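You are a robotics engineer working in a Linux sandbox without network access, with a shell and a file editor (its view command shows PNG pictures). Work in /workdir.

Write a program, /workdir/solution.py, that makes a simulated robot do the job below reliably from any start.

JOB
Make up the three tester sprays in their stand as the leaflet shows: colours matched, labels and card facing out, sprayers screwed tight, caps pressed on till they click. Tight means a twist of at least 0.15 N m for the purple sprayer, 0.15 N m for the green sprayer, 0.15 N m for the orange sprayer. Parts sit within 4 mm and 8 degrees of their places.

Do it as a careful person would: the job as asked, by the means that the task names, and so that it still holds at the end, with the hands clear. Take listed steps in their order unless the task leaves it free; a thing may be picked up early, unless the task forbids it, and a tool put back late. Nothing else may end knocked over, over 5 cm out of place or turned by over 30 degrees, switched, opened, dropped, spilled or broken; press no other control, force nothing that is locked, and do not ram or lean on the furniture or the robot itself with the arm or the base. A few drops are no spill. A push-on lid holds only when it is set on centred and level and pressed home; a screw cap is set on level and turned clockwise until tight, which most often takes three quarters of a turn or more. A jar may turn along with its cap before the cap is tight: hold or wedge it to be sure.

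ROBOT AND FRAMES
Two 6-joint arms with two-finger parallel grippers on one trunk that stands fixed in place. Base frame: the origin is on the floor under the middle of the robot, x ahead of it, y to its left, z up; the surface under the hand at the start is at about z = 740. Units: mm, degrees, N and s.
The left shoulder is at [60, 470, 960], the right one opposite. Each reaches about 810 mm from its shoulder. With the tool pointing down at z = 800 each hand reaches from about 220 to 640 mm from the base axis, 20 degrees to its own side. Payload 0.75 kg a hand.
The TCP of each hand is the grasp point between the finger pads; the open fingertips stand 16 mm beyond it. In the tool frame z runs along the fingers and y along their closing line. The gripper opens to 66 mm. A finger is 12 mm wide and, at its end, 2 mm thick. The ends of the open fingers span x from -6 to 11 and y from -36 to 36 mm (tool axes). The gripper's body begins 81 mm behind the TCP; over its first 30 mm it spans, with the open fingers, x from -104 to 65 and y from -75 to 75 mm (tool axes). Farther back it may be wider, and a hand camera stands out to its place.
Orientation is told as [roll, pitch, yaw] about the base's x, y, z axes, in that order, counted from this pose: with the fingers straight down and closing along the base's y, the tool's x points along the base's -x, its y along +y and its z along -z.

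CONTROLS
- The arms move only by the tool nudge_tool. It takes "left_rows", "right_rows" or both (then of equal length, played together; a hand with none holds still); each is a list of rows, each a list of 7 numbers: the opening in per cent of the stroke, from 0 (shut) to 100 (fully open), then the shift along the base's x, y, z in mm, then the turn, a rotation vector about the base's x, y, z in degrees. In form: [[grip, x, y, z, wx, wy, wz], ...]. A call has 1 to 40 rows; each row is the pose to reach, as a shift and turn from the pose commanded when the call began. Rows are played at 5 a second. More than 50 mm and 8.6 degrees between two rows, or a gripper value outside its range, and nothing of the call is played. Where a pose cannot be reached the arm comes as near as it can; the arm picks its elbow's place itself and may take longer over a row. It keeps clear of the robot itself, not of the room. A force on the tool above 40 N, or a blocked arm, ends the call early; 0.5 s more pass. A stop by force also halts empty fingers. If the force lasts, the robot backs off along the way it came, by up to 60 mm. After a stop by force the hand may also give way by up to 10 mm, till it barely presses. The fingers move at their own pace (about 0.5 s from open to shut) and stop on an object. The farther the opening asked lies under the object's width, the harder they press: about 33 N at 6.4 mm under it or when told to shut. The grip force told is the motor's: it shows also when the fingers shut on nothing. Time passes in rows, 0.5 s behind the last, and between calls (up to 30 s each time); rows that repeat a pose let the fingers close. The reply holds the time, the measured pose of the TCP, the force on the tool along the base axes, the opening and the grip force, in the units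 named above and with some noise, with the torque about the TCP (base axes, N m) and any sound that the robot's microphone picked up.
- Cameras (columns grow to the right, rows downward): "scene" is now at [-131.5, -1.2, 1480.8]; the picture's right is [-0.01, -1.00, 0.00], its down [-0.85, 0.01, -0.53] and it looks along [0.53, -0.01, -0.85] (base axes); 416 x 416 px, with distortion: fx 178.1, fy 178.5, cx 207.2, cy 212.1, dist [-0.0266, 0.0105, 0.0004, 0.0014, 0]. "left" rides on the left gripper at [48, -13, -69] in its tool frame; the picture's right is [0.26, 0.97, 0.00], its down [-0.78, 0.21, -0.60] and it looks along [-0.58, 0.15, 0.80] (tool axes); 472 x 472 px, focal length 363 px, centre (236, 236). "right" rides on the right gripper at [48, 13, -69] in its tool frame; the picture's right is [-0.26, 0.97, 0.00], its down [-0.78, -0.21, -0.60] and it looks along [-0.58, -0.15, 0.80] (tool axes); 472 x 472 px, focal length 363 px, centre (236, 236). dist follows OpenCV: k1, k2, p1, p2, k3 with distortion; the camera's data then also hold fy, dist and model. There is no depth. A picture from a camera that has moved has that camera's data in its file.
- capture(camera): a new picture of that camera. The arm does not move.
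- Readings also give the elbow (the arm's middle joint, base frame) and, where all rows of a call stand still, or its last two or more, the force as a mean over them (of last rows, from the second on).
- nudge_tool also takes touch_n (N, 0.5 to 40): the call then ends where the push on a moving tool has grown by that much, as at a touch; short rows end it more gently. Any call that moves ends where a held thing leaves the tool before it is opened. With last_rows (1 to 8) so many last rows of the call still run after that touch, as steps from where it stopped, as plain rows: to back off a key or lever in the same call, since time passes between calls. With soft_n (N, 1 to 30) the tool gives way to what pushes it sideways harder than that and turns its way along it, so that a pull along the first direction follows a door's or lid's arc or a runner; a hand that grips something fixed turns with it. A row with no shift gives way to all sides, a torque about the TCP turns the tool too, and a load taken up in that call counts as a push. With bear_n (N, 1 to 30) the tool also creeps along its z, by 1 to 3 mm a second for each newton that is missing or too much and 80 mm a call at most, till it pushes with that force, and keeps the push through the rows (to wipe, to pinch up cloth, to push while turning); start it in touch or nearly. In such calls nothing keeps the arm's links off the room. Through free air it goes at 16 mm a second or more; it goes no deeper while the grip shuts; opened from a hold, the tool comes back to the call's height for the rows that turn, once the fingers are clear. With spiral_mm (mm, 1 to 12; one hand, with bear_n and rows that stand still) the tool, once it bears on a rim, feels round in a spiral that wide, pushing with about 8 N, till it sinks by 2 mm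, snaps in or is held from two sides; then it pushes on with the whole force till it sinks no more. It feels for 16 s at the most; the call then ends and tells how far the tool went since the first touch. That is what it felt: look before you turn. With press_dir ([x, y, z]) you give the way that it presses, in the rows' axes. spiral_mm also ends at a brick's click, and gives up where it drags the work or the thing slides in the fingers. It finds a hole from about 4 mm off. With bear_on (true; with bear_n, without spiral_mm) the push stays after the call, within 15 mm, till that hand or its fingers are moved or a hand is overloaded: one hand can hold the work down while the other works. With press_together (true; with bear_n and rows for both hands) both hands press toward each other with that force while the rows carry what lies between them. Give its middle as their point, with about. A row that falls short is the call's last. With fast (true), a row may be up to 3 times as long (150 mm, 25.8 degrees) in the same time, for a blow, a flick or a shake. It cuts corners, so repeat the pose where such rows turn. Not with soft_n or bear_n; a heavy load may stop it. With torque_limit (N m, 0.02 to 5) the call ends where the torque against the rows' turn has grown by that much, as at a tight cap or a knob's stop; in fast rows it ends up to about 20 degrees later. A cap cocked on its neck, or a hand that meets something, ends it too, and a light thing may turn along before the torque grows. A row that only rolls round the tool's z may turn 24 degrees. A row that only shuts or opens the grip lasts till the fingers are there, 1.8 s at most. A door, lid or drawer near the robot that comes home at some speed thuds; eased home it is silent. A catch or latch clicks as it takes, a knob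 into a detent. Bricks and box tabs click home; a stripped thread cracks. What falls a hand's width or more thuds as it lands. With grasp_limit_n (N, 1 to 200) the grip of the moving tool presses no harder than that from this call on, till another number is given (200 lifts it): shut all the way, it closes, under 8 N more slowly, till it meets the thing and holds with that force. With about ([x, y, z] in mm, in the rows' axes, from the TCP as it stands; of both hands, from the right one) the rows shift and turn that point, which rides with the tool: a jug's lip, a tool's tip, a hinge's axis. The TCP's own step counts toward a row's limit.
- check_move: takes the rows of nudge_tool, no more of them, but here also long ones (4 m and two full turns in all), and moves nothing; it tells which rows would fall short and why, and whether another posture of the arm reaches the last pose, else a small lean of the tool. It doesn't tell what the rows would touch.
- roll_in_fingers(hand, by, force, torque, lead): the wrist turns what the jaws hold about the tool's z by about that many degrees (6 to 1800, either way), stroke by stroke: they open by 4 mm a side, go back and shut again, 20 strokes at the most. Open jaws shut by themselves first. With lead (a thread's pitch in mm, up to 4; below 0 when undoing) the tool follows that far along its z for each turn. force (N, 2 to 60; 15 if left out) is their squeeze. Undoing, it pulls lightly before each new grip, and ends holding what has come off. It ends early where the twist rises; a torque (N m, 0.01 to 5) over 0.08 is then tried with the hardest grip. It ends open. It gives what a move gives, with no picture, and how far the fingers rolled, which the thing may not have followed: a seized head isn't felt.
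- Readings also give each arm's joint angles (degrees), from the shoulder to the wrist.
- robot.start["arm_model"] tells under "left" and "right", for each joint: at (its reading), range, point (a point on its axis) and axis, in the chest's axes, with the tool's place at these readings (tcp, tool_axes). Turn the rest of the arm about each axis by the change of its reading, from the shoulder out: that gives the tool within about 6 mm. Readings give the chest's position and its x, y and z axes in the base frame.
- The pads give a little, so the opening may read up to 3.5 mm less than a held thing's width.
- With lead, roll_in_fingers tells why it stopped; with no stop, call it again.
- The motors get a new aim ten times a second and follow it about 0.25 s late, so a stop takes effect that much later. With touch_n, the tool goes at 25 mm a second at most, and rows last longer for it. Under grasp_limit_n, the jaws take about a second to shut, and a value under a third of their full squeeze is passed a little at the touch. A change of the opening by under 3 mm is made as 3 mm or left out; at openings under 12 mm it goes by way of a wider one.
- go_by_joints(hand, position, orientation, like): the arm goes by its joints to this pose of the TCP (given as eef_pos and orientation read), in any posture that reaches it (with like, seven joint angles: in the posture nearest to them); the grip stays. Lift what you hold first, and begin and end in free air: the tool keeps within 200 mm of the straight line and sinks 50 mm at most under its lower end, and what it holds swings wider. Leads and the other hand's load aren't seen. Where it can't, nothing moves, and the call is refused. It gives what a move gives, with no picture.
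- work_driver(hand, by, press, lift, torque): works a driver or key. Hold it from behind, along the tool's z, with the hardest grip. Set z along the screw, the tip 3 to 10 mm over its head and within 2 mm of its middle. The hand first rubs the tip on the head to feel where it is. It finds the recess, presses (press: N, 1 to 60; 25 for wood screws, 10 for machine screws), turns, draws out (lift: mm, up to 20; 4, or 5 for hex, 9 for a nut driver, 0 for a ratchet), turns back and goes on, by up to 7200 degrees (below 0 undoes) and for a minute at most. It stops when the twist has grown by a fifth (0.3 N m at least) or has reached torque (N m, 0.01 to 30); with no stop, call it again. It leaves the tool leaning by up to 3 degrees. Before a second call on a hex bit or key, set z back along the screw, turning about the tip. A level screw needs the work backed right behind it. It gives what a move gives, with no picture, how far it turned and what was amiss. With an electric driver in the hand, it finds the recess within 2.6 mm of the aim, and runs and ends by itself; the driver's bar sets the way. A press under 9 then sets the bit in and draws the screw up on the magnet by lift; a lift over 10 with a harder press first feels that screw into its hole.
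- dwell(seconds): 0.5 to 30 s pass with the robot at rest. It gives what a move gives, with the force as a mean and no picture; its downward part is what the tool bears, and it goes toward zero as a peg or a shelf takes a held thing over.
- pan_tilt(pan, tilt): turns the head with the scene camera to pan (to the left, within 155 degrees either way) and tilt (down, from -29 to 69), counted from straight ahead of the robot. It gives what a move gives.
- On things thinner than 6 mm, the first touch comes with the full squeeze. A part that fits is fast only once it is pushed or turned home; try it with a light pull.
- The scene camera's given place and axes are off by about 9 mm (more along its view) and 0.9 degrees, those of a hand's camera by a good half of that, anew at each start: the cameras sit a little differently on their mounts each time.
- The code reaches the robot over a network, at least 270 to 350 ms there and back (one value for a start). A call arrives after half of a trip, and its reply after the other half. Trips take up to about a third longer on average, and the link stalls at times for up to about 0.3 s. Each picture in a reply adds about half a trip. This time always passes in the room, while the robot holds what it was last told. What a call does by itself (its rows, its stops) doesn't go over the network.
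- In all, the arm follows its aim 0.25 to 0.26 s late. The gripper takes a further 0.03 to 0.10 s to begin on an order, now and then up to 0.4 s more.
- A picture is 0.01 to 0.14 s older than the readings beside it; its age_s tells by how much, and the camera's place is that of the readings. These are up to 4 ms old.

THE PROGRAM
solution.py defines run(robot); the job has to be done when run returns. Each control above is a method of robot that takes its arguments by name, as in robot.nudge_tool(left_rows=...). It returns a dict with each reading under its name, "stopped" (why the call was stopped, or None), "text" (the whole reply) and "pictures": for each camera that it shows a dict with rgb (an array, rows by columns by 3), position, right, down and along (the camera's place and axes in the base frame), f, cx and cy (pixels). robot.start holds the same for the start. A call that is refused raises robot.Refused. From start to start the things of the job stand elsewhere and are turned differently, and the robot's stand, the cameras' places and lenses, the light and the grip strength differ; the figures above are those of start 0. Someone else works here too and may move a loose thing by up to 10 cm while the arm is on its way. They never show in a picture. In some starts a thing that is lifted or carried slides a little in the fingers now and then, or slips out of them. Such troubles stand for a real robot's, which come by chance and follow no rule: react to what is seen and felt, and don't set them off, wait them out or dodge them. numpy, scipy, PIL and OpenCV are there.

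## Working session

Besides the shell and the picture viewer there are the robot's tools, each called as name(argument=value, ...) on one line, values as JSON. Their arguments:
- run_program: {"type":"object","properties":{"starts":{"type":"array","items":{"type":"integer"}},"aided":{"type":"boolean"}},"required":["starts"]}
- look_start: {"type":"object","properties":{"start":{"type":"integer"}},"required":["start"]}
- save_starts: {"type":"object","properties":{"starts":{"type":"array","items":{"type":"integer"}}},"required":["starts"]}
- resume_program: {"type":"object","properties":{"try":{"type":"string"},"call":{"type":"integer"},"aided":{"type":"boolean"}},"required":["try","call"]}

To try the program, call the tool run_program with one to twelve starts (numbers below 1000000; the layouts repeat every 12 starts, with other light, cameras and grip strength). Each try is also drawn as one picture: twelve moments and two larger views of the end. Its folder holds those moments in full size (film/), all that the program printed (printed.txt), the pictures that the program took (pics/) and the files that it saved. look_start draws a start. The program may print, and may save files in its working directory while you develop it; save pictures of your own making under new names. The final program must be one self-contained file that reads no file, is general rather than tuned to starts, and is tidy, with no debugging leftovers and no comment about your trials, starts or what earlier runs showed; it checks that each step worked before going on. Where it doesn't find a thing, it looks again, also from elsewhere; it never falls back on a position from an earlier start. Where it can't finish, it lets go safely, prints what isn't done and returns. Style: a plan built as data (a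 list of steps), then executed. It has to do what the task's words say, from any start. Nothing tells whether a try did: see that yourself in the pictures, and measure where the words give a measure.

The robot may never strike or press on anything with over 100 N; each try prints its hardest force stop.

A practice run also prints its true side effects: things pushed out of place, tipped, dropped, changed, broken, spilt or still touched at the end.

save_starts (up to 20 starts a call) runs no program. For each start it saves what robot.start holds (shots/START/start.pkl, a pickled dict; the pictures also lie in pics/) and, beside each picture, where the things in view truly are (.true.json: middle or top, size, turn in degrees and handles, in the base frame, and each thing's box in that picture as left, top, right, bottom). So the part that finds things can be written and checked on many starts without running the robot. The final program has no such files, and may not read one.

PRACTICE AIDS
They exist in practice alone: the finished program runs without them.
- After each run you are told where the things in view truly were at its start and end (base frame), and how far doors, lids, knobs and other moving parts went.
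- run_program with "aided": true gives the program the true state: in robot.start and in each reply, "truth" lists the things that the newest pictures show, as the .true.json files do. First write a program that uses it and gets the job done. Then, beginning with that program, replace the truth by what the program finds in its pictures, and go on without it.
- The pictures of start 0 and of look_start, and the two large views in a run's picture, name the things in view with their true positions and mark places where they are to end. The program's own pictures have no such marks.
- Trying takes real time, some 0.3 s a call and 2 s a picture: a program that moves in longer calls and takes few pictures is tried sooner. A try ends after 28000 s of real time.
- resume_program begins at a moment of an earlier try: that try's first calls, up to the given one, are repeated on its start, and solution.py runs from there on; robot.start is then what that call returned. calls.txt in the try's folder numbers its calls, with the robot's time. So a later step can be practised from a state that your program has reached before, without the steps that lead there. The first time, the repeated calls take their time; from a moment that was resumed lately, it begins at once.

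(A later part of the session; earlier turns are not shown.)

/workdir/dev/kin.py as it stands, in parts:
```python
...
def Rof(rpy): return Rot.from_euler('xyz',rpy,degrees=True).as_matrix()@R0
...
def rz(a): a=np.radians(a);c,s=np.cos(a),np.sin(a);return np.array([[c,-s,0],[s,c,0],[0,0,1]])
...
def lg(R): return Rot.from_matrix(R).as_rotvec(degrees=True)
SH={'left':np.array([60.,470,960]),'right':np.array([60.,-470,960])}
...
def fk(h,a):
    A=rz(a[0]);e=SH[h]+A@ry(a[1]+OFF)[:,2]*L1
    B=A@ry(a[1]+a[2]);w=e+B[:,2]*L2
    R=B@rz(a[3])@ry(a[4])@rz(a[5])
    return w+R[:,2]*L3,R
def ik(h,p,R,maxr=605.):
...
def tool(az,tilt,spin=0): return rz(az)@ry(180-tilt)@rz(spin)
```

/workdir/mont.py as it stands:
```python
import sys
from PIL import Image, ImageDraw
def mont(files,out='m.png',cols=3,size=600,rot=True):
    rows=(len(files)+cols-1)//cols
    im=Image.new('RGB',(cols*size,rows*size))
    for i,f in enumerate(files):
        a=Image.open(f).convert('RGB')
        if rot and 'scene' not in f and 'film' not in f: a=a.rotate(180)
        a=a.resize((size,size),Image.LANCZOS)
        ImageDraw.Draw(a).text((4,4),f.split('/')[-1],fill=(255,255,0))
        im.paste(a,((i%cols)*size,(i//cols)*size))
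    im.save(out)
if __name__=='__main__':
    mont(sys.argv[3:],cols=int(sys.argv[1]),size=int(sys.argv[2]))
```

```bash
cd /workdir; cat >> dev/kin.py <<'E'
MOUNT={h:(np.array([48,12.5*s,-69.6]),Rot.from_matrix(np.array([[-.256*s,.9667,0],[-.7753,-.2052*s,-.5973],[-.5774,-.153*s,.802]]).T).as_matrix()) for h,s in (('left',-1),('right',1))}
LO=np.array([-170,-100,14,-170,8,-172.]);HI=np.array([170,68,170,170,122,172.])
def view(h,cam,tgt,spin):
    "tool pose whose camera sits at cam, looks at tgt; spin turns the picture"
    d=np.array(tgt,float)-cam;d/=np.linalg.norm(d)
    az=np.degrees(np.arctan2(*(np.array(cam)-SH[h])[[1,0]]))
    u=rz(az+spin)@[1,0,0];dn=u-d*(u@d);dn/=np.linalg.norm(dn)
    R=np.array([np.cross(dn,d),dn,d]).T@MOUNT[h][1].T
    return np.array(cam)-R@MOUNT[h][0],R
E
cat > dev/base.py <<'E'
import pickle,time
LOG=[]
class Arm:
    def __init__(s,robot,h):
        s.r=robot;s.h=h;s.last=robot.start
        s.c=s.read();s.g=100
    def read(s): return ik(s.h,np.array(s.last[s.h+'_eef_pos']),Rof(s.last[s.h+'_orientation']),606)
    def rows(s,qs,**k):
        p0,R0_=fk(s.h,s.c);rows=[]
        for q in qs:
            p,R=fk(s.h,q);rows.append([float(x) for x in (s.g,*(p-p0),*lg(R@R0_.T))])
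        t=time.time()
        o=s.r.nudge_tool(**{s.h+'_rows':rows},**k)
        s.c=np.array(qs[-1]);s.last=o
        LOG.append(dict(kind='go',h=s.h,c=s.c,q=s.read(),n=len(rows),t=time.time()-t,o={k:v for k,v in o.items() if k!='truth'}))
        if o['stopped']: print('STOP',o['stopped'])
        return o
    def goq(s,q,hold=0,**k):
        path=[fk(s.h,s.c+(q-s.c)*t) for t in np.linspace(0,1,21)]
        dp=max(np.linalg.norm(a[0]-b[0]) for a,b in zip(path,path[1:]))*20;dr=max(np.linalg.norm(lg(a[1]@b[1].T)) for a,b in zip(path,path[1:]))*20
        n=int(max(dp/46,dr/8))+1
        qs=[s.c+(q-s.c)*i/n for i in range(1,n+1)]+[q]*hold
        while qs:
            o=s.rows(qs[:20],**k);qs=qs[20:]
        return o
    def go(s,p,R,**k):
        a=ik(s.h,np.array(p,float),R,598)
        if a is None or (a<LO).any() or (a>HI).any(): print('unreachable',p,a); return None
        return s.goq(a,**k)
    def shot(s,cam=None):
        cam=cam or s.h
        t=time.time();o=s.r.capture(camera=cam)
        LOG.append(dict(kind='shot',h=cam,o={k:v for k,v in o.items() if k!='truth'},read=s.last,t=time.time()-t))
        return o
def save(): pickle.dump(LOG,open('log.pkl','wb'))
E
cat > dev/sv.py <<'E'
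SURVEY={'right':[((300,-380,1080),(470,-380,740),0),((260,-160,1060),(400,-160,740),-20),((330,-20,1060),(520,-60,760),-35),((440,-120,1060),(700,-100,800),-20),((470,-330,1080),(640,-200,780),25),((470,-440,1060),(620,-430,740),20),((560,-420,1060),(560,-150,760),85),((650,-260,1040),(620,-220,740),150),((600,-90,1040),(570,-60,740),-150),((430,-200,1040),(390,-120,740),-140)],
'left':[((280,220,1100),(450,200,760),0),((240,40,1060),(380,0,740),20),((360,20,1060),(560,-60,760),35),((440,110,1080),(700,-20,800),20),((470,230,1110),(660,170,760),25),((520,330,1110),(520,90,760),-60),((640,170,1050),(600,130,740),-150),((520,60,1040),(460,40,740),150)]}
E
cat dev/kin.py dev/sv.py > t.py; cat >> t.py <<'E'
np.set_printoptions(precision=0,suppress=True)
for h in SURVEY:
    for c,t,s in SURVEY[h]:
        p,R=view(h,np.array(c,float),t,s);print(h,p,ik(h,p,R,598),np.linalg.norm(p-R[:,2]*L3-SH[h]).round())
E
python3 t.py
```

```text
right [ 337. -381. 1003.] [ 24.  -4. 107.  -9.  90.  -9.] 407.0
right [ 293. -161.  981.] [ 57.  21.  79.  -7. 102.   7.] 504.0
right [374. -30. 987.] None 644.0
right [ 499. -116.  998.] None 610.0
right [ 508. -301. 1009.] [ 23.  24.  66.  -5.  90. -36.] 539.0
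right [ 505. -438.  982.] [  9.  25.  71. -12.  94. -28.] 526.0
right [ 560. -364.  995.] [ 10.  31.  58.   5.  90. -96.] 557.0
right [ 643. -249.  955.] [  24.   38.   58.  -14.   56. -153.] 556.0
right [592. -80. 955.] [ 28.  48.  43.  31.  63. 123.] 584.0
right [ 420. -177.  958.] [ 22.  11. 110.  62.  51.  78.] 396.0
left [ 317.  217. 1023.] [-53.  12.  85.  17. 102.   8.] 486.0
left [273.  31. 982.] [-67.  46.  36.   8. 117.  -4.] 591.0
left [405.   2. 990.] None 627.0
left [ 494.   83. 1019.] None 604.0
left [ 509.  217. 1035.] [-26.  42.  32. -10. 111.  -8.] 596.0
left [ 519.  283. 1039.] [-21.  40.  33.  -3. 116.  70.] 595.0
left [631. 159. 966.] [-32.  46.  42.  12.  65. 156.] 585.0
left [504.  53. 956.] [ -34.   38.   61.  -35.   61. -119.] 549.0
```

```bash
cd /workdir; cat > dev/sv.py <<'E'
SURVEY={'right':[((300,-380,1080),(470,-380,740),0),((260,-160,1060),(400,-160,740),-20),((300,-70,1030),(520,-40,760),-35),((420,-150,1040),(700,-100,800),-20),((470,-330,1080),(640,-200,780),25),((470,-440,1060),(620,-430,740),20),((560,-420,1060),(560,-150,760),85),((650,-260,1040),(620,-220,740),150),((600,-90,1040),(570,-60,740),-150),((430,-200,1040),(390,-120,740),-140)],
'left':[((280,220,1100),(450,200,760),0),((240,50,1060),(390,0,740),20),((330,70,1040),(560,-60,760),35),((420,130,1060),(700,-20,800),20),((460,230,1110),(660,170,760),25),((510,330,1110),(520,90,760),-60),((640,170,1050),(600,130,740),-150),((520,60,1040),(460,40,740),150)]}
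E
cat > dev/e2.py <<'E'
def run(robot):
    L=Arm(robot,'left');R=Arm(robot,'right');t0=time.time()
    P={'left':np.array([0,-20,110,0,90,0.]),'right':np.array([0,-20,110,0,90,0.])}
    L.goq(P['left']);R.goq(P['right']);L.shot('scene')
    for A in (L,R):
        for c,t,s in SURVEY[A.h]:
            if A.go(*view(A.h,np.array(c,float),t,s),hold=1): A.shot()
        A.goq(np.r_[A.c[0],P[A.h][1:]]);A.goq(P[A.h])
    print('survey',time.time()-t0,R.last['clock'])
    q=ik('right',np.array([480,-120,930.]),tool(40,30))
    R.goq(q,hold=2)
    for d in [1,2,2.3,2.6,2.9,2.6,2.3,2,1.7,1.4,1.1,.8,.5,.2,-1,-3,0,3,6,3,-3,3,-3,0]:
        R.goq(q+d*np.array([1,-1,1,1,-1,1]))
        if d in(-3,6): R.rows([R.c]*5)
    for tgt in (0,.3,.1,-.2):
        amp=[1.2,1.0,.8,.6,.4,.2]
        R.rows([q+tgt+a*(-1)**i for i,a in enumerate(amp) for _ in range(2)]+[q+tgt])
    print(time.time()-t0)
    o=robot.go_by_joints(hand='right',position=[450,-200,950],orientation=[0,-20,30]);print(o['text'][:900],time.time()-t0)
    o=robot.go_by_joints(hand='right',position=[400,-300,950],orientation=[0,0,-130]);print(o['text'][:900],time.time()-t0)
    print('mean t go',np.mean([e['t'] for e in LOG if e['kind']=='go']),'shot',np.mean([e['t'] for e in LOG if e['kind']=='shot']))
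    save()
E
cat dev/kin.py dev/base.py dev/sv.py dev/e2.py > solution.py
```

```text
(no output)
```

run_program(starts=[0,1,3,4,7,11])

```text
start 0: the program crashed; ended at 119 s after 75 calls; force stops 0; side effects: none; picture: runs/005_start0/film.png
truly, at the start (base frame, mm): lavender tester bottle middle [491.0, 128.0, 786.0], turned -134.0 degrees; purple scent cartridge middle [634.0, -178.0, 762.0], turned -17.0 degrees; lime tester bottle middle [613.0, 231.0, 786.0], turned 11.0 degrees; green scent cartridge middle [434.0, -247.0, 762.0], turned 145.0 degrees; sandal tester bottle middle [399.0, 222.0, 786.0], turned 84.0 degrees; orange scent cartridge middle [649.0, 50.0, 762.0], turned -148.0 degrees; tester card middle [449.0, -60.0, 772.0], turned -90.0 degrees; purple sprayer middle [381.0, -147.0, 756.0], turned -90.0 degrees; purple spray cap middle [428.0, 46.0, 752.0], turned -85.0 degrees; green sprayer middle [507.0, -419.0, 756.0], turned 109.0 degrees; green spray cap middle [332.0, 37.0, 752.0], turned 60.0 degrees; orange sprayer middle [481.0, -164.0, 756.0], turned -145.0 degrees; orange spray cap middle [311.0, -34.0, 752.0], turned -178.0 degrees; trial floor cleaner bottle middle [465.0, 360.0, 813.0], turned -55.0 degrees; trial bathroom cleaner bottle middle [545.0, 360.0, 813.0], turned 80.0 degrees
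truly, at the end (base frame, mm): lavender tester bottle middle [491.0, 128.0, 786.0], turned -134.0 degrees; purple scent cartridge middle [634.0, -178.0, 762.0], turned -17.0 degrees; lime tester bottle middle [613.0, 231.0, 786.0], turned 11.0 degrees; green scent cartridge middle [434.0, -247.0, 762.0], turned 145.0 degrees; sandal tester bottle middle [399.0, 222.0, 786.0], turned 84.0 degrees; orange scent cartridge middle [649.0, 50.0, 762.0], turned -148.0 degrees; tester card middle [449.0, -60.0, 772.0], turned -90.0 degrees; purple sprayer middle [381.0, -147.0, 756.0], turned -90.0 degrees; purple spray cap middle [428.0, 46.0, 752.0], turned -85.0 degrees; green sprayer middle [507.0, -419.0, 756.0], turned 109.0 degrees; green spray cap middle [332.0, 37.0, 752.0], turned 60.0 degrees; orange sprayer middle [481.0, -164.0, 756.0], turned -145.0 degrees; orange spray cap middle [311.0, -34.0, 752.0], turned -178.0 degrees; trial floor cleaner bottle middle [465.0, 360.0, 813.0], turned -55.0 degrees; trial toilet cleaner price card middle [452.0, 492.0, 770.0], turned -90.0 degrees; tester leaflet middle [807.0, -26.0, 873.0], turned -97.0 degrees
survey 78.42208099365234 82.4
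Traceback (most recent call last):
  File "solution.py", line 92, in run
    R.rows([q+tgt+a*(-1)**i for i,a in enumerate(amp) for _ in range(2)]+[q+tgt])
    ~~~~~~^^^^^^^^^^^^^^^^^^^^^^^^^^^^^^^^^^^^^^^^^^^^^^^^^^^^^^^^^^^^^^^^^^^^^^^
  File "solution.py", line 51, in rows
    o=s.r.nudge_tool(**{s.h+'_rows':rows},**k)
Refused: row 3 steps farther than a row can; nothing moved

start 1: the program crashed; ended at 126 s after 75 calls; force stops 0; side effects: none; picture: runs/005_start1/film.png
truly, at the start (base frame, mm): lavender tester bottle middle [610.0, 178.0, 786.0], turned -99.0 degrees; purple scent cartridge middle [389.0, 5.0, 762.0], turned 111.0 degrees; lime tester bottle middle [452.0, 224.0, 786.0], turned -125.0 degrees; green scent cartridge middle [332.0, -119.0, 762.0], turned -30.0 degrees; sandal tester bottle middle [529.0, 141.0, 786.0], turned -134.0 degrees; orange scent cartridge middle [611.0, -398.0, 762.0], turned 72.0 degrees; tester card middle [449.0, -60.0, 772.0], turned -90.0 degrees; purple sprayer middle [641.0, -269.0, 756.0], turned 26.0 degrees; purple spray cap middle [455.0, -150.0, 752.0], turned 111.0 degrees; green sprayer middle [498.0, -386.0, 756.0], turned 143.0 degrees; green spray cap middle [685.0, 229.0, 752.0], turned -114.0 degrees; orange sprayer middle [564.0, -76.0, 783.0], turned 83.0 degrees; orange spray cap middle [444.0, -204.0, 752.0], turned -27.0 degrees; trial floor cleaner bottle middle [465.0, 360.0, 813.0], turned -55.0 degrees
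truly, at the end (base frame, mm): lavender tester bottle middle [610.0, 178.0, 786.0], turned -99.0 degrees; purple scent cartridge middle [389.0, 5.0, 762.0], turned 111.0 degrees; lime tester bottle middle [452.0, 224.0, 786.0], turned -125.0 degrees; green scent cartridge middle [332.0, -119.0, 762.0], turned -30.0 degrees; sandal tester bottle middle [529.0, 141.0, 786.0], turned -134.0 degrees; orange scent cartridge middle [611.0, -398.0, 762.0], turned 72.0 degrees; tester card middle [449.0, -60.0, 772.0], turned -90.0 degrees; purple sprayer middle [641.0, -269.0, 756.0], turned 26.0 degrees; purple spray cap middle [455.0, -150.0, 752.0], turned 111.0 degrees; green sprayer middle [498.0, -386.0, 756.0], turned 143.0 degrees; green spray cap middle [685.0, 229.0, 752.0], turned -114.0 degrees; orange sprayer middle [564.0, -76.0, 783.0], turned 83.0 degrees; orange spray cap middle [444.0, -204.0, 752.0], turned -27.0 degrees; trial floor cleaner bottle middle [465.0, 360.0, 813.0], turned -55.0 degrees; trial toilet cleaner price card middle [452.0, 492.0, 770.0], turned -90.0 degrees; trial floor cleaner price card middle [452.0, 584.0, 770.0], turned -90.0 degrees
survey 83.81424832344055 87.0
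Traceback (most recent call last):
  File "solution.py", line 92, in run
    R.rows([q+tgt+a*(-1)**i for i,a in enumerate(amp) for _ in range(2)]+[q+tgt])
    ~~~~~~^^^^^^^^^^^^^^^^^^^^^^^^^^^^^^^^^^^^^^^^^^^^^^^^^^^^^^^^^^^^^^^^^^^^^^^
  File "solution.py", line 51, in rows
    o=s.r.nudge_tool(**{s.h+'_rows':rows},**k)
Refused: row 3 steps farther than a row can; nothing moved

start 3: the program crashed; ended at 122 s after 75 calls; force stops 0; side effects: none; picture: runs/005_start3/film.png
truly, at the start (base frame, mm): lavender tester bottle middle [304.0, -175.0, 786.0], turned -141.0 degrees; purple scent cartridge middle [488.0, 48.0, 762.0], turned -64.0 degrees; lime tester bottle middle [603.0, 7.0, 786.0], turned 102.0 degrees; green scent cartridge middle [620.0, -270.0, 762.0], turned -64.0 degrees; sandal tester bottle middle [326.0, -46.0, 786.0], turned 67.0 degrees; orange scent cartridge middle [301.0, -273.0, 762.0], turned -111.0 degrees; tester card middle [399.0, -110.0, 772.0], turned -90.0 degrees; purple sprayer middle [416.0, -231.0, 756.0], turned -16.0 degrees; purple spray cap middle [579.0, 101.0, 752.0], turned 89.0 degrees; green sprayer middle [666.0, -175.0, 776.0], turned 136.0 degrees; green spray cap middle [405.0, 25.0, 752.0], turned 118.0 degrees; orange sprayer middle [601.0, -142.0, 756.0], turned 153.0 degrees; orange spray cap middle [395.0, 112.0, 752.0], turned 129.0 degrees; trial floor cleaner bottle middle [415.0, 310.0, 813.0], turned -55.0 degrees; trial bathroom cleaner bottle middle [495.0, 310.0, 813.0], turned 80.0 degrees; trial toilet cleaner bottle middle [580.0, 306.0, 815.0], turned -115.0 degrees
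truly, at the end (base frame, mm): lavender tester bottle middle [304.0, -175.0, 786.0], turned -141.0 degrees; purple scent cartridge middle [488.0, 48.0, 762.0], turned -64.0 degrees; lime tester bottle middle [603.0, 7.0, 786.0], turned 102.0 degrees; green scent cartridge middle [620.0, -270.0, 762.0], turned -64.0 degrees; sandal tester bottle middle [326.0, -46.0, 786.0], turned 67.0 degrees; orange scent cartridge middle [301.0, -273.0, 762.0], turned -111.0 degrees; tester card middle [399.0, -110.0, 772.0], turned -90.0 degrees; purple sprayer middle [416.0, -231.0, 756.0], turned -16.0 degrees; purple spray cap middle [579.0, 101.0, 752.0], turned 89.0 degrees; green sprayer middle [666.0, -175.0, 776.0], turned 136.0 degrees; green spray cap middle [405.0, 25.0, 752.0], turned 118.0 degrees; orange sprayer middle [601.0, -142.0, 756.0], turned 153.0 degrees; orange spray cap middle [395.0, 112.0, 752.0], turned 129.0 degrees; tester leaflet middle [768.0, -193.0, 873.0], turned -86.0 degrees; trial toilet cleaner price card middle [402.0, 442.0, 770.0], turned -90.0 degrees; trial floor cleaner price card middle [402.0, 534.0, 770.0], turned -90.0 degrees
survey 78.06589198112488 84.2
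Traceback (most recent call last):
  File "solution.py", line 92, in run
    R.rows([q+tgt+a*(-1)**i for i,a in enumerate(amp) for _ in range(2)]+[q+tgt])
    ~~~~~~^^^^^^^^^^^^^^^^^^^^^^^^^^^^^^^^^^^^^^^^^^^^^^^^^^^^^^^^^^^^^^^^^^^^^^^
  File "solution.py", line 51, in rows
    o=s.r.nudge_tool(**{s.h+'_rows':rows},**k)
Refused: row 3 steps farther than a row can; nothing moved

start 4: the program crashed; ended at 124 s after 75 calls; force stops 0; side effects: none; picture: runs/005_start4/film.png
truly, at the start (base frame, mm): lavender tester bottle middle [473.0, 133.0, 786.0], turned -168.0 degrees; purple scent cartridge middle [319.0, -49.0, 762.0], turned -128.0 degrees; lime tester bottle middle [694.0, 225.0, 786.0], turned -108.0 degrees; green scent cartridge middle [600.0, -317.0, 762.0], turned 22.0 degrees; sandal tester bottle middle [581.0, 72.0, 786.0], turned 106.0 degrees; orange scent cartridge middle [572.0, -197.0, 749.0], turned -97.0 degrees; tester card middle [399.0, -60.0, 772.0], turned -90.0 degrees; purple sprayer middle [399.0, -155.0, 756.0], turned -2.0 degrees; purple spray cap middle [326.0, 43.0, 752.0], turned -103.0 degrees; green sprayer middle [518.0, -206.0, 760.0], turned -37.0 degrees; green spray cap middle [461.0, 225.0, 752.0], turned 156.0 degrees; orange sprayer middle [484.0, -23.0, 781.0], turned 90.0 degrees; orange spray cap middle [514.0, 242.0, 752.0], turned 163.0 degrees; trial floor cleaner bottle middle [415.0, 360.0, 813.0], turned -55.0 degrees; trial bathroom cleaner bottle middle [495.0, 360.0, 813.0], turned 80.0 degrees; trial toilet cleaner bottle middle [580.0, 356.0, 815.0], turned -115.0 degrees
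truly, at the end (base frame, mm): lavender tester bottle middle [473.0, 133.0, 786.0], turned -168.0 degrees; purple scent cartridge middle [319.0, -49.0, 762.0], turned -128.0 degrees; lime tester bottle middle [694.0, 225.0, 786.0], turned -108.0 degrees; sandal tester bottle middle [581.0, 72.0, 786.0], turned 106.0 degrees; orange scent cartridge middle [572.0, -197.0, 749.0], turned -97.0 degrees; tester card middle [399.0, -60.0, 772.0], turned -90.0 degrees; purple sprayer middle [399.0, -155.0, 756.0], turned -2.0 degrees; purple spray cap middle [326.0, 43.0, 752.0], turned -103.0 degrees; green sprayer middle [518.0, -206.0, 760.0], turned -37.0 degrees; green spray cap middle [461.0, 225.0, 752.0], turned 156.0 degrees; orange sprayer middle [484.0, -23.0, 781.0], turned 90.0 degrees; orange spray cap middle [514.0, 242.0, 752.0], turned 163.0 degrees; trial floor cleaner bottle middle [415.0, 360.0, 813.0], turned -55.0 degrees; tester leaflet middle [777.0, -55.0, 873.0], turned -99.0 degrees; trial toilet cleaner price card middle [402.0, 492.0, 770.0], turned -90.0 degrees; trial floor cleaner price card middle [402.0, 584.0, 770.0], turned -90.0 degrees
survey 81.88597106933594 85.1
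Traceback (most recent call last):
  File "solution.py", line 92, in run
    R.rows([q+tgt+a*(-1)**i for i,a in enumerate(amp) for _ in range(2)]+[q+tgt])
    ~~~~~~^^^^^^^^^^^^^^^^^^^^^^^^^^^^^^^^^^^^^^^^^^^^^^^^^^^^^^^^^^^^^^^^^^^^^^^
  File "solution.py", line 51, in rows
    o=s.r.nudge_tool(**{s.h+'_rows':rows},**k)
Refused: row 3 steps farther than a row can; nothing moved

start 7: the program crashed; ended at 120 s after 75 calls; force stops 0; side effects: none; picture: runs/005_start7/film.png
truly, at the start (base frame, mm): lavender tester bottle middle [369.0, 46.0, 786.0], turned -32.0 degrees; purple scent cartridge middle [394.0, -192.0, 762.0], turned 143.0 degrees; lime tester bottle middle [639.0, -9.0, 786.0], turned 17.0 degrees; green scent cartridge middle [476.0, -400.0, 762.0], turned -148.0 degrees; sandal tester bottle middle [528.0, 124.0, 786.0], turned -5.0 degrees; orange scent cartridge middle [659.0, -439.0, 762.0], turned -54.0 degrees; tester card middle [449.0, -60.0, 772.0], turned -90.0 degrees; purple sprayer middle [391.0, -367.0, 756.0], turned 91.0 degrees; purple spray cap middle [508.0, 260.0, 752.0], turned 11.0 degrees; green sprayer middle [306.0, -221.0, 756.0], turned -42.0 degrees; green spray cap middle [498.0, -157.0, 752.0], turned 163.0 degrees; orange sprayer middle [442.0, -301.0, 756.0], turned -78.0 degrees; orange spray cap middle [658.0, 222.0, 752.0], turned 68.0 degrees; trial floor cleaner bottle middle [465.0, 360.0, 813.0], turned -55.0 degrees; trial bathroom cleaner bottle middle [545.0, 360.0, 813.0], turned 80.0 degrees
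truly, at the end (base frame, mm): lavender tester bottle middle [369.0, 46.0, 786.0], turned -32.0 degrees; purple scent cartridge middle [394.0, -192.0, 762.0], turned 143.0 degrees; lime tester bottle middle [639.0, -9.0, 786.0], turned 17.0 degrees; green scent cartridge middle [476.0, -400.0, 762.0], turned -148.0 degrees; sandal tester bottle middle [528.0, 124.0, 786.0], turned -5.0 degrees; tester card middle [449.0, -60.0, 772.0], turned -90.0 degrees; purple sprayer middle [391.0, -367.0, 756.0], turned 91.0 degrees; purple spray cap middle [508.0, 260.0, 752.0], turned 11.0 degrees; green sprayer middle [306.0, -221.0, 756.0], turned -42.0 degrees; green spray cap middle [498.0, -157.0, 752.0], turned 163.0 degrees; orange sprayer middle [442.0, -301.0, 756.0], turned -78.0 degrees; orange spray cap middle [658.0, 222.0, 752.0], turned 68.0 degrees; tester leaflet middle [788.0, -113.0, 873.0], turned -90.0 degrees; trial floor cleaner bottle middle [465.0, 360.0, 813.0], turned -55.0 degrees; trial toilet cleaner price card middle [452.0, 492.0, 770.0], turned -90.0 degrees; trial floor cleaner price card middle [452.0, 584.0, 770.0], turned -90.0 degrees
survey 79.00708842277527 82.5
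Traceback (most recent call last):
  File "solution.py", line 92, in run
    R.rows([q+tgt+a*(-1)**i for i,a in enumerate(amp) for _ in range(2)]+[q+tgt])
    ~~~~~~^^^^^^^^^^^^^^^^^^^^^^^^^^^^^^^^^^^^^^^^^^^^^^^^^^^^^^^^^^^^^^^^^^^^^^^
  File "solution.py", line 51, in rows
    o=s.r.nudge_tool(**{s.h+'_rows':rows},**k)
Refused: row 3 steps farther than a row can; nothing moved

start 11: the program crashed; ended at 119 s after 75 calls; force stops 0; side effects: none; picture: runs/005_start11/film.png
truly, at the start (base frame, mm): lavender tester bottle middle [501.0, 169.0, 786.0], turned -169.0 degrees; purple scent cartridge middle [613.0, -364.0, 762.0], turned 170.0 degrees; lime tester bottle middle [544.0, 102.0, 786.0], turned -78.0 degrees; green scent cartridge middle [368.0, -270.0, 762.0], turned -115.0 degrees; sandal tester bottle middle [362.0, 68.0, 786.0], turned -142.0 degrees; tester card middle [399.0, -160.0, 772.0], turned -90.0 degrees; purple sprayer middle [482.0, -547.0, 756.0], turned 0.0 degrees; purple spray cap middle [553.0, 3.0, 752.0], turned -148.0 degrees; green sprayer middle [515.0, -316.0, 759.0], turned -112.0 degrees; orange sprayer middle [280.0, -175.0, 756.0], turned 78.0 degrees; orange spray cap middle [612.0, 142.0, 752.0], turned -108.0 degrees; trial floor cleaner bottle middle [415.0, 260.0, 813.0], turned -55.0 degrees; trial bathroom cleaner bottle middle [495.0, 260.0, 813.0], turned 80.0 degrees; trial toilet cleaner bottle middle [580.0, 256.0, 815.0], turned -115.0 degrees; trial toilet cleaner price card middle [402.0, 392.0, 770.0], turned -90.0 degrees; trial disinfectant bottle middle [665.0, 260.0, 806.0], turned -160.0 degrees
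truly, at the end (base frame, mm): lavender tester bottle middle [501.0, 169.0, 786.0], turned -169.0 degrees; purple scent cartridge middle [613.0, -364.0, 762.0], turned 170.0 degrees; lime tester bottle middle [544.0, 102.0, 786.0], turned -78.0 degrees; green scent cartridge middle [368.0, -270.0, 762.0], turned -115.0 degrees; sandal tester bottle middle [362.0, 68.0, 786.0], turned -142.0 degrees; tester card middle [399.0, -160.0, 772.0], turned -90.0 degrees; purple sprayer middle [482.0, -547.0, 756.0], turned 0.0 degrees; purple spray cap middle [553.0, 3.0, 752.0], turned -148.0 degrees; green sprayer middle [515.0, -316.0, 759.0], turned -112.0 degrees; green spray cap middle [608.0, -115.0, 752.0], turned -55.0 degrees; orange sprayer middle [280.0, -175.0, 756.0], turned 78.0 degrees; orange spray cap middle [612.0, 142.0, 752.0], turned -108.0 degrees; tester leaflet middle [771.0, -121.0, 873.0], turned -93.0 degrees; trial floor cleaner price card middle [402.0, 484.0, 770.0], turned -90.0 degrees; trial toilet cleaner price card middle [402.0, 392.0, 770.0], turned -90.0 degrees; trial bathroom cleaner price card middle [402.0, 576.0, 770.0], turned -90.0 degrees
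survey 76.73443746566772 82.4
Traceback (most recent call last):
  File "solution.py", line 92, in run
    R.rows([q+tgt+a*(-1)**i for i,a in enumerate(amp) for _ in range(2)]+[q+tgt])
    ~~~~~~^^^^^^^^^^^^^^^^^^^^^^^^^^^^^^^^^^^^^^^^^^^^^^^^^^^^^^^^^^^^^^^^^^^^^^^
  File "solution.py", line 51, in rows
    o=s.r.nudge_tool(**{s.h+'_rows':rows},**k)
Refused: row 3 steps farther than a row can; nothing moved
```

```bash
cd /workdir; ls -la --time-style=full-iso runs/005*/log.pkl; grep -E "right_eef|right_ori|clock|unreach|survey|mean|STOP|^[0-9]" runs/005_start0/printed.txt; grep -E "survey|mean|STOP" runs/005*/printed.txt
```

```text
survey 78.42208099365234 82.4
runs/005_start0/printed.txt:survey 78.42208099365234 82.4
runs/005_start1/printed.txt:survey 83.81424832344055 87.0
runs/005_start11/printed.txt:survey 76.73443746566772 82.4
runs/005_start3/printed.txt:survey 78.06589198112488 84.2
runs/005_start4/printed.txt:survey 81.88597106933594 85.1
runs/005_start7/printed.txt:survey 79.00708842277527 82.5ls: cannot access 'runs/005*/log.pkl': No such file or directory
```

```bash
cd /workdir; df -h . | tail -1
cat > dev/cu.py <<'E'
CLOSE={'left':[((400,60,900),(491,128,800),20),((370,130,880),(491,128,800),40),((400,230,940),(491,128,800),0),((490,128,975),(491,128,800),150),((560,130,960),(491,128,800),160),((500,230,930),(613,231,790),30),((340,60,850),(428,46,750),20),((260,40,840),(332,37,750),40),((470,60,930),(545,0,760),10),((560,50,950),(560,-10,780),-150),((330,20,880),(449,-60,775),10)],
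'right':[((340,-247,850),(434,-247,765),-30),((434,-260,890),(434,-247,765),130),((300,-170,850),(381,-147,755),-20),((381,-150,885),(381,-147,755),130),((390,-260,870),(381,-147,755),30),((470,-170,900),(481,-164,755),-150),((560,-130,960),(550,-110,770),-150),((610,-110,980),(595,-80,840),-150),((450,-70,930),(449,-60,775),-150),((470,-200,920),(560,-90,790),10),((560,-290,930),(560,-290,770),150),((440,-330,900),(560,-280,770),0),((560,-430,900),(560,-300,770),80),((420,-420,860),(507,-419,755),0)]}
E
cat dev/kin.py dev/cu.py > t.py; cat >> t.py <<'E'
np.set_printoptions(precision=0,suppress=True)
for h in CLOSE:
    for c,t,s in CLOSE[h]:
        p,R=view(h,np.array(c,float),t,s);print(h,p,ik(h,p,R,598),[(p+R@[0,y,16]) for y in (-36,36)])
E
python3 t.py
```

```text
/dev/vda        252G  1.6G   80G   2% /
left [450.  99. 843.] None [array([430.,  93., 810.]), array([472., 130., 856.])]
left [440. 129. 831.] [-50.  35.  86.  25.  54. -40.] [array([433.,  99., 807.]), array([459., 163., 826.])]
left [438. 186. 878.] [-32.  26.  91. -15.  59.  25.] [array([411., 159., 869.]), array([465., 205., 856.])]
left [491. 126. 890.] [ -31.   27.   93.  -38.   36. -101.] [array([530., 123., 882.]), array([460., 112., 871.])]
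left [527. 128. 881.] [ -27.   41.   67.  -31.   62. -130.] [array([560., 133., 859.]), array([494., 106., 876.])]
left [552. 230. 862.] [-26.  43.  61.   0.  73. -13.] [array([545., 195., 846.]), array([561., 265., 846.])]
left [395.  52. 785.] [-59.  56.  56.  20.  78. -14.] [array([372.,  36., 757.]), array([425.,  78., 783.])]
left [312.  38. 772.] [-65.  52.  66.  13.  75. -29.] [array([291.,  17., 747.]), array([336.,  69., 767.])]
left [501.  34. 855.] None [array([472.,  12., 841.]), array([527.,  58., 836.])]
left [562.  21. 869.] [-44.  46.  65.  20.  27. 139.] [array([584.,  49., 852.]), array([558., -17., 864.])]
left [387. -17. 828.] [-64.  49.  60.  25.  63.  -7.] [array([363., -31., 800.]), array([423.,  -3., 827.])]
right [ 402. -247.  791.] [ 40.  26. 111. -21.  41.  31.] [array([ 419., -282.,  783.]), array([ 391., -217.,  769.])]
right [ 436. -252.  805.] [ 43.  24. 119. -64.  32. -75.] [array([ 450., -218.,  790.]), array([ 439., -290.,  794.])]
right [ 353. -155.  785.] [ 53.  33.  99. -17.  51.  18.] [array([ 381., -182.,  778.]), array([ 331., -134.,  761.])]
right [ 383. -148.  800.] [ 58.  29. 112. -62.  37. -81.] [array([ 388., -114.,  782.]), array([ 397., -184.,  791.])]
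right [ 384. -201.  808.] [ 29.  36.  91.  24.  71. -60.] [array([ 409., -204.,  778.]), array([ 346., -192.,  810.])]
right [ 477. -165.  815.] [ 28.  30. 108.  73.  23.  61.] [array([ 448., -148.,  795.]), array([ 516., -163.,  811.])]
right [ 557. -120.  875.] [ 27.  39.  77.  44.  41. 102.] [array([ 525., -101.,  860.]), array([ 595., -119.,  866.])]
right [602. -91. 897.] [ 26.  49.  55.  44.  51. 111.] [array([571., -70., 886.]), array([640., -90., 886.])]
right [450. -63. 845.] [38. 34. 93. 52. 31. 87.] [array([417., -51., 827.]), array([488., -55., 838.])]
right [ 509. -152.  861.] [ 32.  39.  70.  11.  63. -30.] [array([ 540., -167.,  842.]), array([ 479., -129.,  849.])]
right [ 562. -291.  845.] [  28.   29.   99.  -48.   30. -119.] [array([ 570., -257.,  826.]), array([ 572., -328.,  837.])]
right [ 494. -307.  838.] [ 20.  26.  98.   3.  48. -17.] [array([ 517., -335.,  822.]), array([ 476., -276.,  823.])]
right [ 560. -371.  838.] [  8.  41.  71.  10.  72. -95.] [array([ 594., -363.,  821.]), array([ 523., -374.,  825.])]
right [ 473. -419.  793.] [ 10.  27. 107.  -9.  44.  -7.] [array([ 488., -454.,  781.]), array([ 460., -388.,  773.])]
```

```bash
cd /workdir; python3 - <<'E'
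s=open('dev/base.py').read()
s=s.replace("""        LOG.append(dict(kind='shot',h=cam,o={k:v for k,v in o.items() if k!='truth'},read=s.last,t=time.time()-t))""","""        LOG.append(dict(kind='shot',h=cam,pic={k:v for k,v in o['pictures'][cam].items() if k!='rgb'},read={k:v for k,v in s.last.items() if k!='truth'},t=time.time()-t))""")
open('dev/base.py','w').write(s)
E
cat > dev/e2.py <<'E'
def close(A,c,t,s):
    c=np.array(c,float);d=(c-t)/np.linalg.norm(c-t)
    for k in range(60):
        p,R=view(A.h,c+d*3*k,t,s)
        tips=[p+R@x for x in ([0,-36,16],[0,36,16],[60,0,-60],[-105,0,-100],[0,75,-81],[0,-75,-81])]
        if all(x[2]>(870 if x[0]>560 and abs(x[1]+60)<90 else 850 if x[1]>80 else 815 if x[0]>425 else 790) for x in tips): break
    if ik(A.h,p+[0,0,40],R,598) is None: return print('skip',c)
    A.go(p+[0,0,40],R)
    if A.go(p,R,hold=1): A.shot()
    A.go(p+[0,0,40],R)
def run(robot):
  try:
    L=Arm(robot,'left');R=Arm(robot,'right');t0=time.time()
    P={'left':np.array([0,-20,110,0,90,0.]),'right':np.array([0,-20,110,0,90,0.])}
    L.goq(P['left']);R.goq(P['right']);L.shot('scene')
    for A in (L,R):
        for c,t,s in SURVEY[A.h]:
            if A.go(*view(A.h,np.array(c,float),t,s),hold=1): A.shot()
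        for c,t,s in CLOSE[A.h]: close(A,c,t,s)
        A.goq(np.r_[A.c[0],P[A.h][1:]]);A.goq(P[A.h])
    print('survey',time.time()-t0,R.last['clock'])
    q=ik('right',np.array([480,-120,950.]),tool(40,30))
    R.goq(q,hold=2)
    for d in [1,2,2.3,2.6,2.9,2.6,2.3,2,1.7,1.4,1.1,.8,.5,.2,-1,-3,0,3,6,3,-3,3,-3,0]:
        R.goq(q+d*np.array([1,-1,1,1,-1,1]))
        if d in(-3,6): R.rows([R.c]*5)
    for tgt in (0,.3,.1,-.2):
        amp=[1.2,1.0,.8,.6,.4,.2]
        R.rows([q+(tgt+a*(-1)**i)*np.array([1,-1,1,1,-1,1]) for i,a in enumerate(amp) for _ in range(2)]+[q+tgt*np.array([1,-1,1,1,-1,1])])
    print(time.time()-t0)
    o=robot.go_by_joints(hand='right',position=[450,-200,950],orientation=[0,-20,30]);print(o['clock'],o['right_eef_pos'],o['right_orientation'],time.time()-t0)
    o=robot.go_by_joints(hand='right',position=[400,-300,950],orientation=[0,0,-130]);print(o['clock'],o['right_eef_pos'],o['right_orientation'],time.time()-t0)
    print('mean t go',np.mean([e['t'] for e in LOG if e['kind']=='go']),'shot',np.mean([e['t'] for e in LOG if e['kind']=='shot']))
  finally: save()
E
cat dev/kin.py dev/base.py dev/sv.py dev/cu.py dev/e2.py > solution.py
```

```text
(no output)
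```

run_program(starts=[0])

```text
start 0: the program ran to its end; ended at 281 s after 174 calls; force stops 0; side effects: none; picture: runs/006_start0/film.png
truly, at the start (base frame, mm): lavender tester bottle middle [491.0, 128.0, 786.0], turned -134.0 degrees; purple scent cartridge middle [634.0, -178.0, 762.0], turned -17.0 degrees; lime tester bottle middle [613.0, 231.0, 786.0], turned 11.0 degrees; green scent cartridge middle [434.0, -247.0, 762.0], turned 145.0 degrees; sandal tester bottle middle [399.0, 222.0, 786.0], turned 84.0 degrees; orange scent cartridge middle [649.0, 50.0, 762.0], turned -148.0 degrees; tester card middle [449.0, -60.0, 772.0], turned -90.0 degrees; purple sprayer middle [381.0, -147.0, 756.0], turned -90.0 degrees; purple spray cap middle [428.0, 46.0, 752.0], turned -85.0 degrees; green sprayer middle [507.0, -419.0, 756.0], turned 109.0 degrees; green spray cap middle [332.0, 37.0, 752.0], turned 60.0 degrees; orange sprayer middle [481.0, -164.0, 756.0], turned -145.0 degrees; orange spray cap middle [311.0, -34.0, 752.0], turned -178.0 degrees; trial floor cleaner bottle middle [465.0, 360.0, 813.0], turned -55.0 degrees; trial bathroom cleaner bottle middle [545.0, 360.0, 813.0], turned 80.0 degrees
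truly, at the end (base frame, mm): lavender tester bottle middle [491.0, 128.0, 786.0], turned -134.0 degrees; purple scent cartridge middle [634.0, -178.0, 762.0], turned -17.0 degrees; lime tester bottle middle [613.0, 231.0, 786.0], turned 11.0 degrees; green scent cartridge middle [434.0, -247.0, 762.0], turned 145.0 degrees; sandal tester bottle middle [399.0, 222.0, 786.0], turned 84.0 degrees; orange scent cartridge middle [649.0, 50.0, 762.0], turned -148.0 degrees; tester card middle [449.0, -60.0, 772.0], turned -90.0 degrees; purple sprayer middle [381.0, -147.0, 756.0], turned -90.0 degrees; purple spray cap middle [428.0, 46.0, 752.0], turned -85.0 degrees; green sprayer middle [507.0, -419.0, 756.0], turned 109.0 degrees; green spray cap middle [332.0, 37.0, 752.0], turned 60.0 degrees; orange sprayer middle [481.0, -164.0, 756.0], turned -145.0 degrees; orange spray cap middle [311.0, -34.0, 752.0], turned -178.0 degrees; trial floor cleaner bottle middle [465.0, 360.0, 813.0], turned -55.0 degrees; trial toilet cleaner price card middle [452.0, 492.0, 770.0], turned -90.0 degrees; trial floor cleaner price card middle [452.0, 584.0, 770.0], turned -90.0 degrees
skip [400.  60. 900.]
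skip [470.  60. 930.]
survey 232.8482644557953 225.8
278.58456802368164
277.5 [449.3, -198.4, 936.2] [-0.1, -18.5, 30.4] 279.5627477169037
280.4 [398.4, -299.0, 940.6] [-0.4, -1.3, -129.3] 281.7330515384674
mean t go 1.771321126130911 shot 1.1396127598626273
```

```bash
cd /workdir; cat runs/006*/printed.txt; python3 - <<'E'
import pickle,numpy as np
np.set_printoptions(precision=2,suppress=True,linewidth=200)
L=pickle.load(open('runs/006_start0/log.pkl','rb'))
G=[e for e in L if e['kind']=='go']
for a,e in list(zip(G,G[1:]))[-33:]:
    print(e['n'],round(e['o']['clock']-a['o']['clock'],1),round(e['t'],2),'dc',round((e['c']-a['c'])[0],1),'dq',e['q']-a['q'],'slack',e['c']-e['q'],e['o']['right_ft_force'])
E
```

```text
skip [400.  60. 900.]
skip [470.  60. 930.]
survey 232.8482644557953 225.8
278.58456802368164
277.5 [449.3, -198.4, 936.2] [-0.1, -18.5, 30.4] 279.5627477169037
280.4 [398.4, -299.0, 940.6] [-0.4, -1.3, -129.3] 281.7330515384674
mean t go 1.771321126130911 shot 1.1396127598626273
13 3.4 3.13 dc 39.8 dq [ 39.74  39.94 -19.84   0.28 -50.    -0.45] slack [ 0.21  0.92 -2.37 -0.39  1.05  0.4 ] [-2.0, -0.8, -0.5]
1 1.1 0.83 dc 1.0 dq [ 0.69 -0.   -0.06  1.34 -0.85  0.24] slack [ 0.52 -0.08 -1.31 -0.74  0.9   1.15] [0.9, 0.0, -0.1]
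1 1.0 1.0 dc 1.0 dq [ 1.12 -0.02  0.01  0.57 -0.49  1.61] slack [ 0.4  -1.06 -0.32 -0.31  0.39  0.54] [3.0, 3.4, -1.1]
1 1.0 1.51 dc 0.3 dq [ 0.32 -0.34  0.2   0.11 -0.2   0.43] slack [ 0.38 -1.02 -0.23 -0.12  0.29  0.41] [2.4, 2.9, -0.2]
1 1.1 0.87 dc 0.3 dq [ 0.28 -0.61  0.74  0.45 -0.68  0.27] slack [ 0.4  -0.71 -0.67 -0.27  0.67  0.44] [2.6, 2.4, 0.7]
1 1.2 1.11 dc 0.3 dq [ 0.49 -0.18  0.06 -0.28 -0.02  0.8 ] slack [ 0.21 -0.83 -0.43  0.31  0.39 -0.06] [3.2, 3.3, -0.6]
1 1.1 0.85 dc -0.3 dq [-0.05 -0.15  0.29  0.58  0.18 -0.82] slack [-0.04 -0.37 -1.02 -0.57  0.51  0.46] [-0.5, 0.2, -0.4]
1 1.0 1.02 dc -0.3 dq [-0.24 -0.   -0.03  0.06  0.46 -0.39] slack [-0.1  -0.07 -1.29 -0.93  0.35  0.55] [-1.0, -1.1, -0.7]
1 1.0 0.87 dc -0.3 dq [-0.24 -0.03 -0.08 -0.12 -0.04 -0.46] slack [-0.16  0.25 -1.5  -1.11  0.69  0.71] [-1.5, -1.3, -0.3]
1 1.1 0.91 dc -0.3 dq [-0.49  0.02 -0.5  -0.17  0.62 -0.52] slack [ 0.03  0.53 -1.3  -1.24  0.37  0.93] [-2.4, -2.1, -0.3]
1 1.0 0.99 dc -0.3 dq [-0.3   0.19 -0.07 -0.29  0.01 -0.28] slack [ 0.03  0.64 -1.54 -1.25  0.67  0.91] [-2.9, -2.9, -0.7]
1 1.1 0.99 dc -0.3 dq [-0.2   0.08 -0.14 -0.38  0.08 -0.13] slack [-0.07  0.86 -1.7  -1.16  0.88  0.74] [-3.1, -1.6, -0.8]
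1 1.0 0.9 dc -0.3 dq [-0.31  0.49 -0.49 -0.68  0.53 -0.24] slack [-0.05  0.67 -1.51 -0.78  0.65  0.68] [-2.1, -2.5, -0.5]
1 1.0 0.94 dc -0.3 dq [-0.19  0.3  -0.46 -0.32  0.66 -0.25] slack [-0.16  0.67 -1.35 -0.76  0.29  0.63] [-2.7, -2.8, 0.1]
1 1.1 1.01 dc -0.3 dq [-0.36  0.18 -0.03 -0.57 -0.04 -0.14] slack [-0.1   0.79 -1.62 -0.49  0.62  0.47] [-2.6, -2.9, -0.6]
1 1.1 1.66 dc -1.2 dq [-1.45  1.12 -1.25 -0.34  1.33 -1.53] slack [ 0.15  0.88 -1.56 -1.36  0.49  0.8 ] [-3.4, -2.0, 0.0]
1 1.1 0.91 dc -2.0 dq [-1.94  2.28 -2.38 -2.25  2.07 -2.01] slack [ 0.09  0.59 -1.19 -1.11  0.42  0.81] [-3.3, -2.4, -0.1]
5 1.8 1.44 dc 0.0 dq [-0.05  0.07 -0.07  0.1  -0.   -0.2 ] slack [ 0.14  0.52 -1.11 -1.21  0.42  1.02] [-2.4, -2.4, 0.6]
1 1.1 0.98 dc 3.0 dq [ 3.   -1.54  1.91  2.11 -2.43  3.22] slack [ 0.14 -0.93 -0.02 -0.31 -0.15  0.8 ] [3.4, 2.5, -0.6]
1 1.0 0.91 dc 3.0 dq [ 2.95 -3.    2.86  3.14 -2.9   2.87] slack [ 0.19 -0.93  0.11 -0.45 -0.25  0.93] [0.9, 3.2, 0.5]
1 1.1 0.96 dc 3.0 dq [ 3.23 -2.82  2.82  2.69 -3.06  3.24] slack [-0.04 -1.11  0.29 -0.14 -0.18  0.69] [2.2, 4.2, -0.7]
5 1.8 1.45 dc 0.0 dq [ 0.   -0.05  0.11  0.08 -0.08  0.01] slack [-0.04 -1.06  0.18 -0.22 -0.11  0.67] [3.0, 2.8, 0.4]
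1 1.1 0.97 dc -3.0 dq [-2.89  1.47 -1.73 -2.79  2.32 -2.1 ] slack [-0.15  0.47 -1.09 -0.43  0.57 -0.22] [-2.4, -1.2, -1.0]
2 1.3 1.25 dc -6.0 dq [-6.27  5.72 -5.28 -5.33  5.63 -6.42] slack [ 0.12  0.75 -1.81 -1.1   0.94  0.19] [-2.9, -2.5, -0.9]
5 1.8 1.53 dc 0.0 dq [ 0.02  0.16 -0.2  -0.39  0.01  0.03] slack [ 0.11  0.59 -1.6  -0.71  0.93  0.16] [-2.8, -2.3, -1.0]
2 1.2 1.51 dc 6.0 dq [ 6.16 -4.54  4.58  5.47 -5.26  5.54] slack [-0.05 -0.87 -0.19 -0.18  0.2   0.62] [2.9, 2.4, -0.6]
2 1.2 1.04 dc -6.0 dq [-6.26  4.39 -4.93 -4.95  5.79 -5.85] slack [ 0.2   0.74 -1.26 -1.23  0.41  0.47] [-1.8, -1.9, -0.9]
5 1.9 1.46 dc 0.0 dq [ 0.03  0.1  -0.15 -0.2   0.11 -0.2 ] slack [ 0.18  0.63 -1.11 -1.04  0.3   0.67] [-2.4, -2.6, 0.1]
1 1.0 0.98 dc 3.0 dq [ 3.06 -1.23  1.65  2.48 -2.4   2.82] slack [ 0.12 -1.14  0.24 -0.52 -0.3   0.85] [2.6, 3.1, -0.5]
13 3.4 2.78 dc 0.0 dq [-0.09 -0.85  0.86  0.31 -0.4  -0.23] slack [ 0.21 -0.29 -0.62 -0.83  0.1   1.07] [-0.1, -0.5, -0.1]
13 3.5 2.94 dc 0.3 dq [ 0.37 -0.42  0.35  0.05 -0.44  0.63] slack [ 0.14 -0.17 -0.67 -0.58  0.24  0.74] [0.5, 1.3, 0.2]
13 3.4 2.88 dc -0.2 dq [-0.14  0.25 -0.22  0.03 -0.12 -0.41] slack [ 0.09 -0.22 -0.64 -0.81  0.56  0.95] [1.4, 0.9, -0.2]
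13 3.4 3.09 dc -0.3 dq [-0.35  0.27 -0.47 -0.52  0.7   0.09] slack [ 0.13 -0.19 -0.47 -0.59  0.16  0.56] [0.5, 0.3, 0.0]
```

```bash
cd /workdir
ls runs/006_start0/pics/*.png | xargs -n1 basename | tr '\n' ' '; python3 mont.py 3 620 $(ls runs/006_start0/pics/*left.png | tail -9)
```

```text
000_left.png 000_right.png 000_scene.png 003_scene.png 005_left.png 008_left.png 010_left.png 012_left.png 015_left.png 018_left.png 020_left.png 024_left.png 029_left.png 033_left.png 039_left.png 044_left.png 049_left.png 054_left.png 058_left.png 065_left.png 070_left.png 076_right.png 079_right.png 081_right.png 083_right.png 086_right.png 088_right.png 090_right.png 093_right.png 097_right.png 100_right.png 103_right.png 108_right.png 113_right.png 118_right.png 123_right.png 129_right.png 133_right.png 137_right.png 142_right.png 147_right.png 151_right.png 156_right.png 160_right.png 165_right.png 
```

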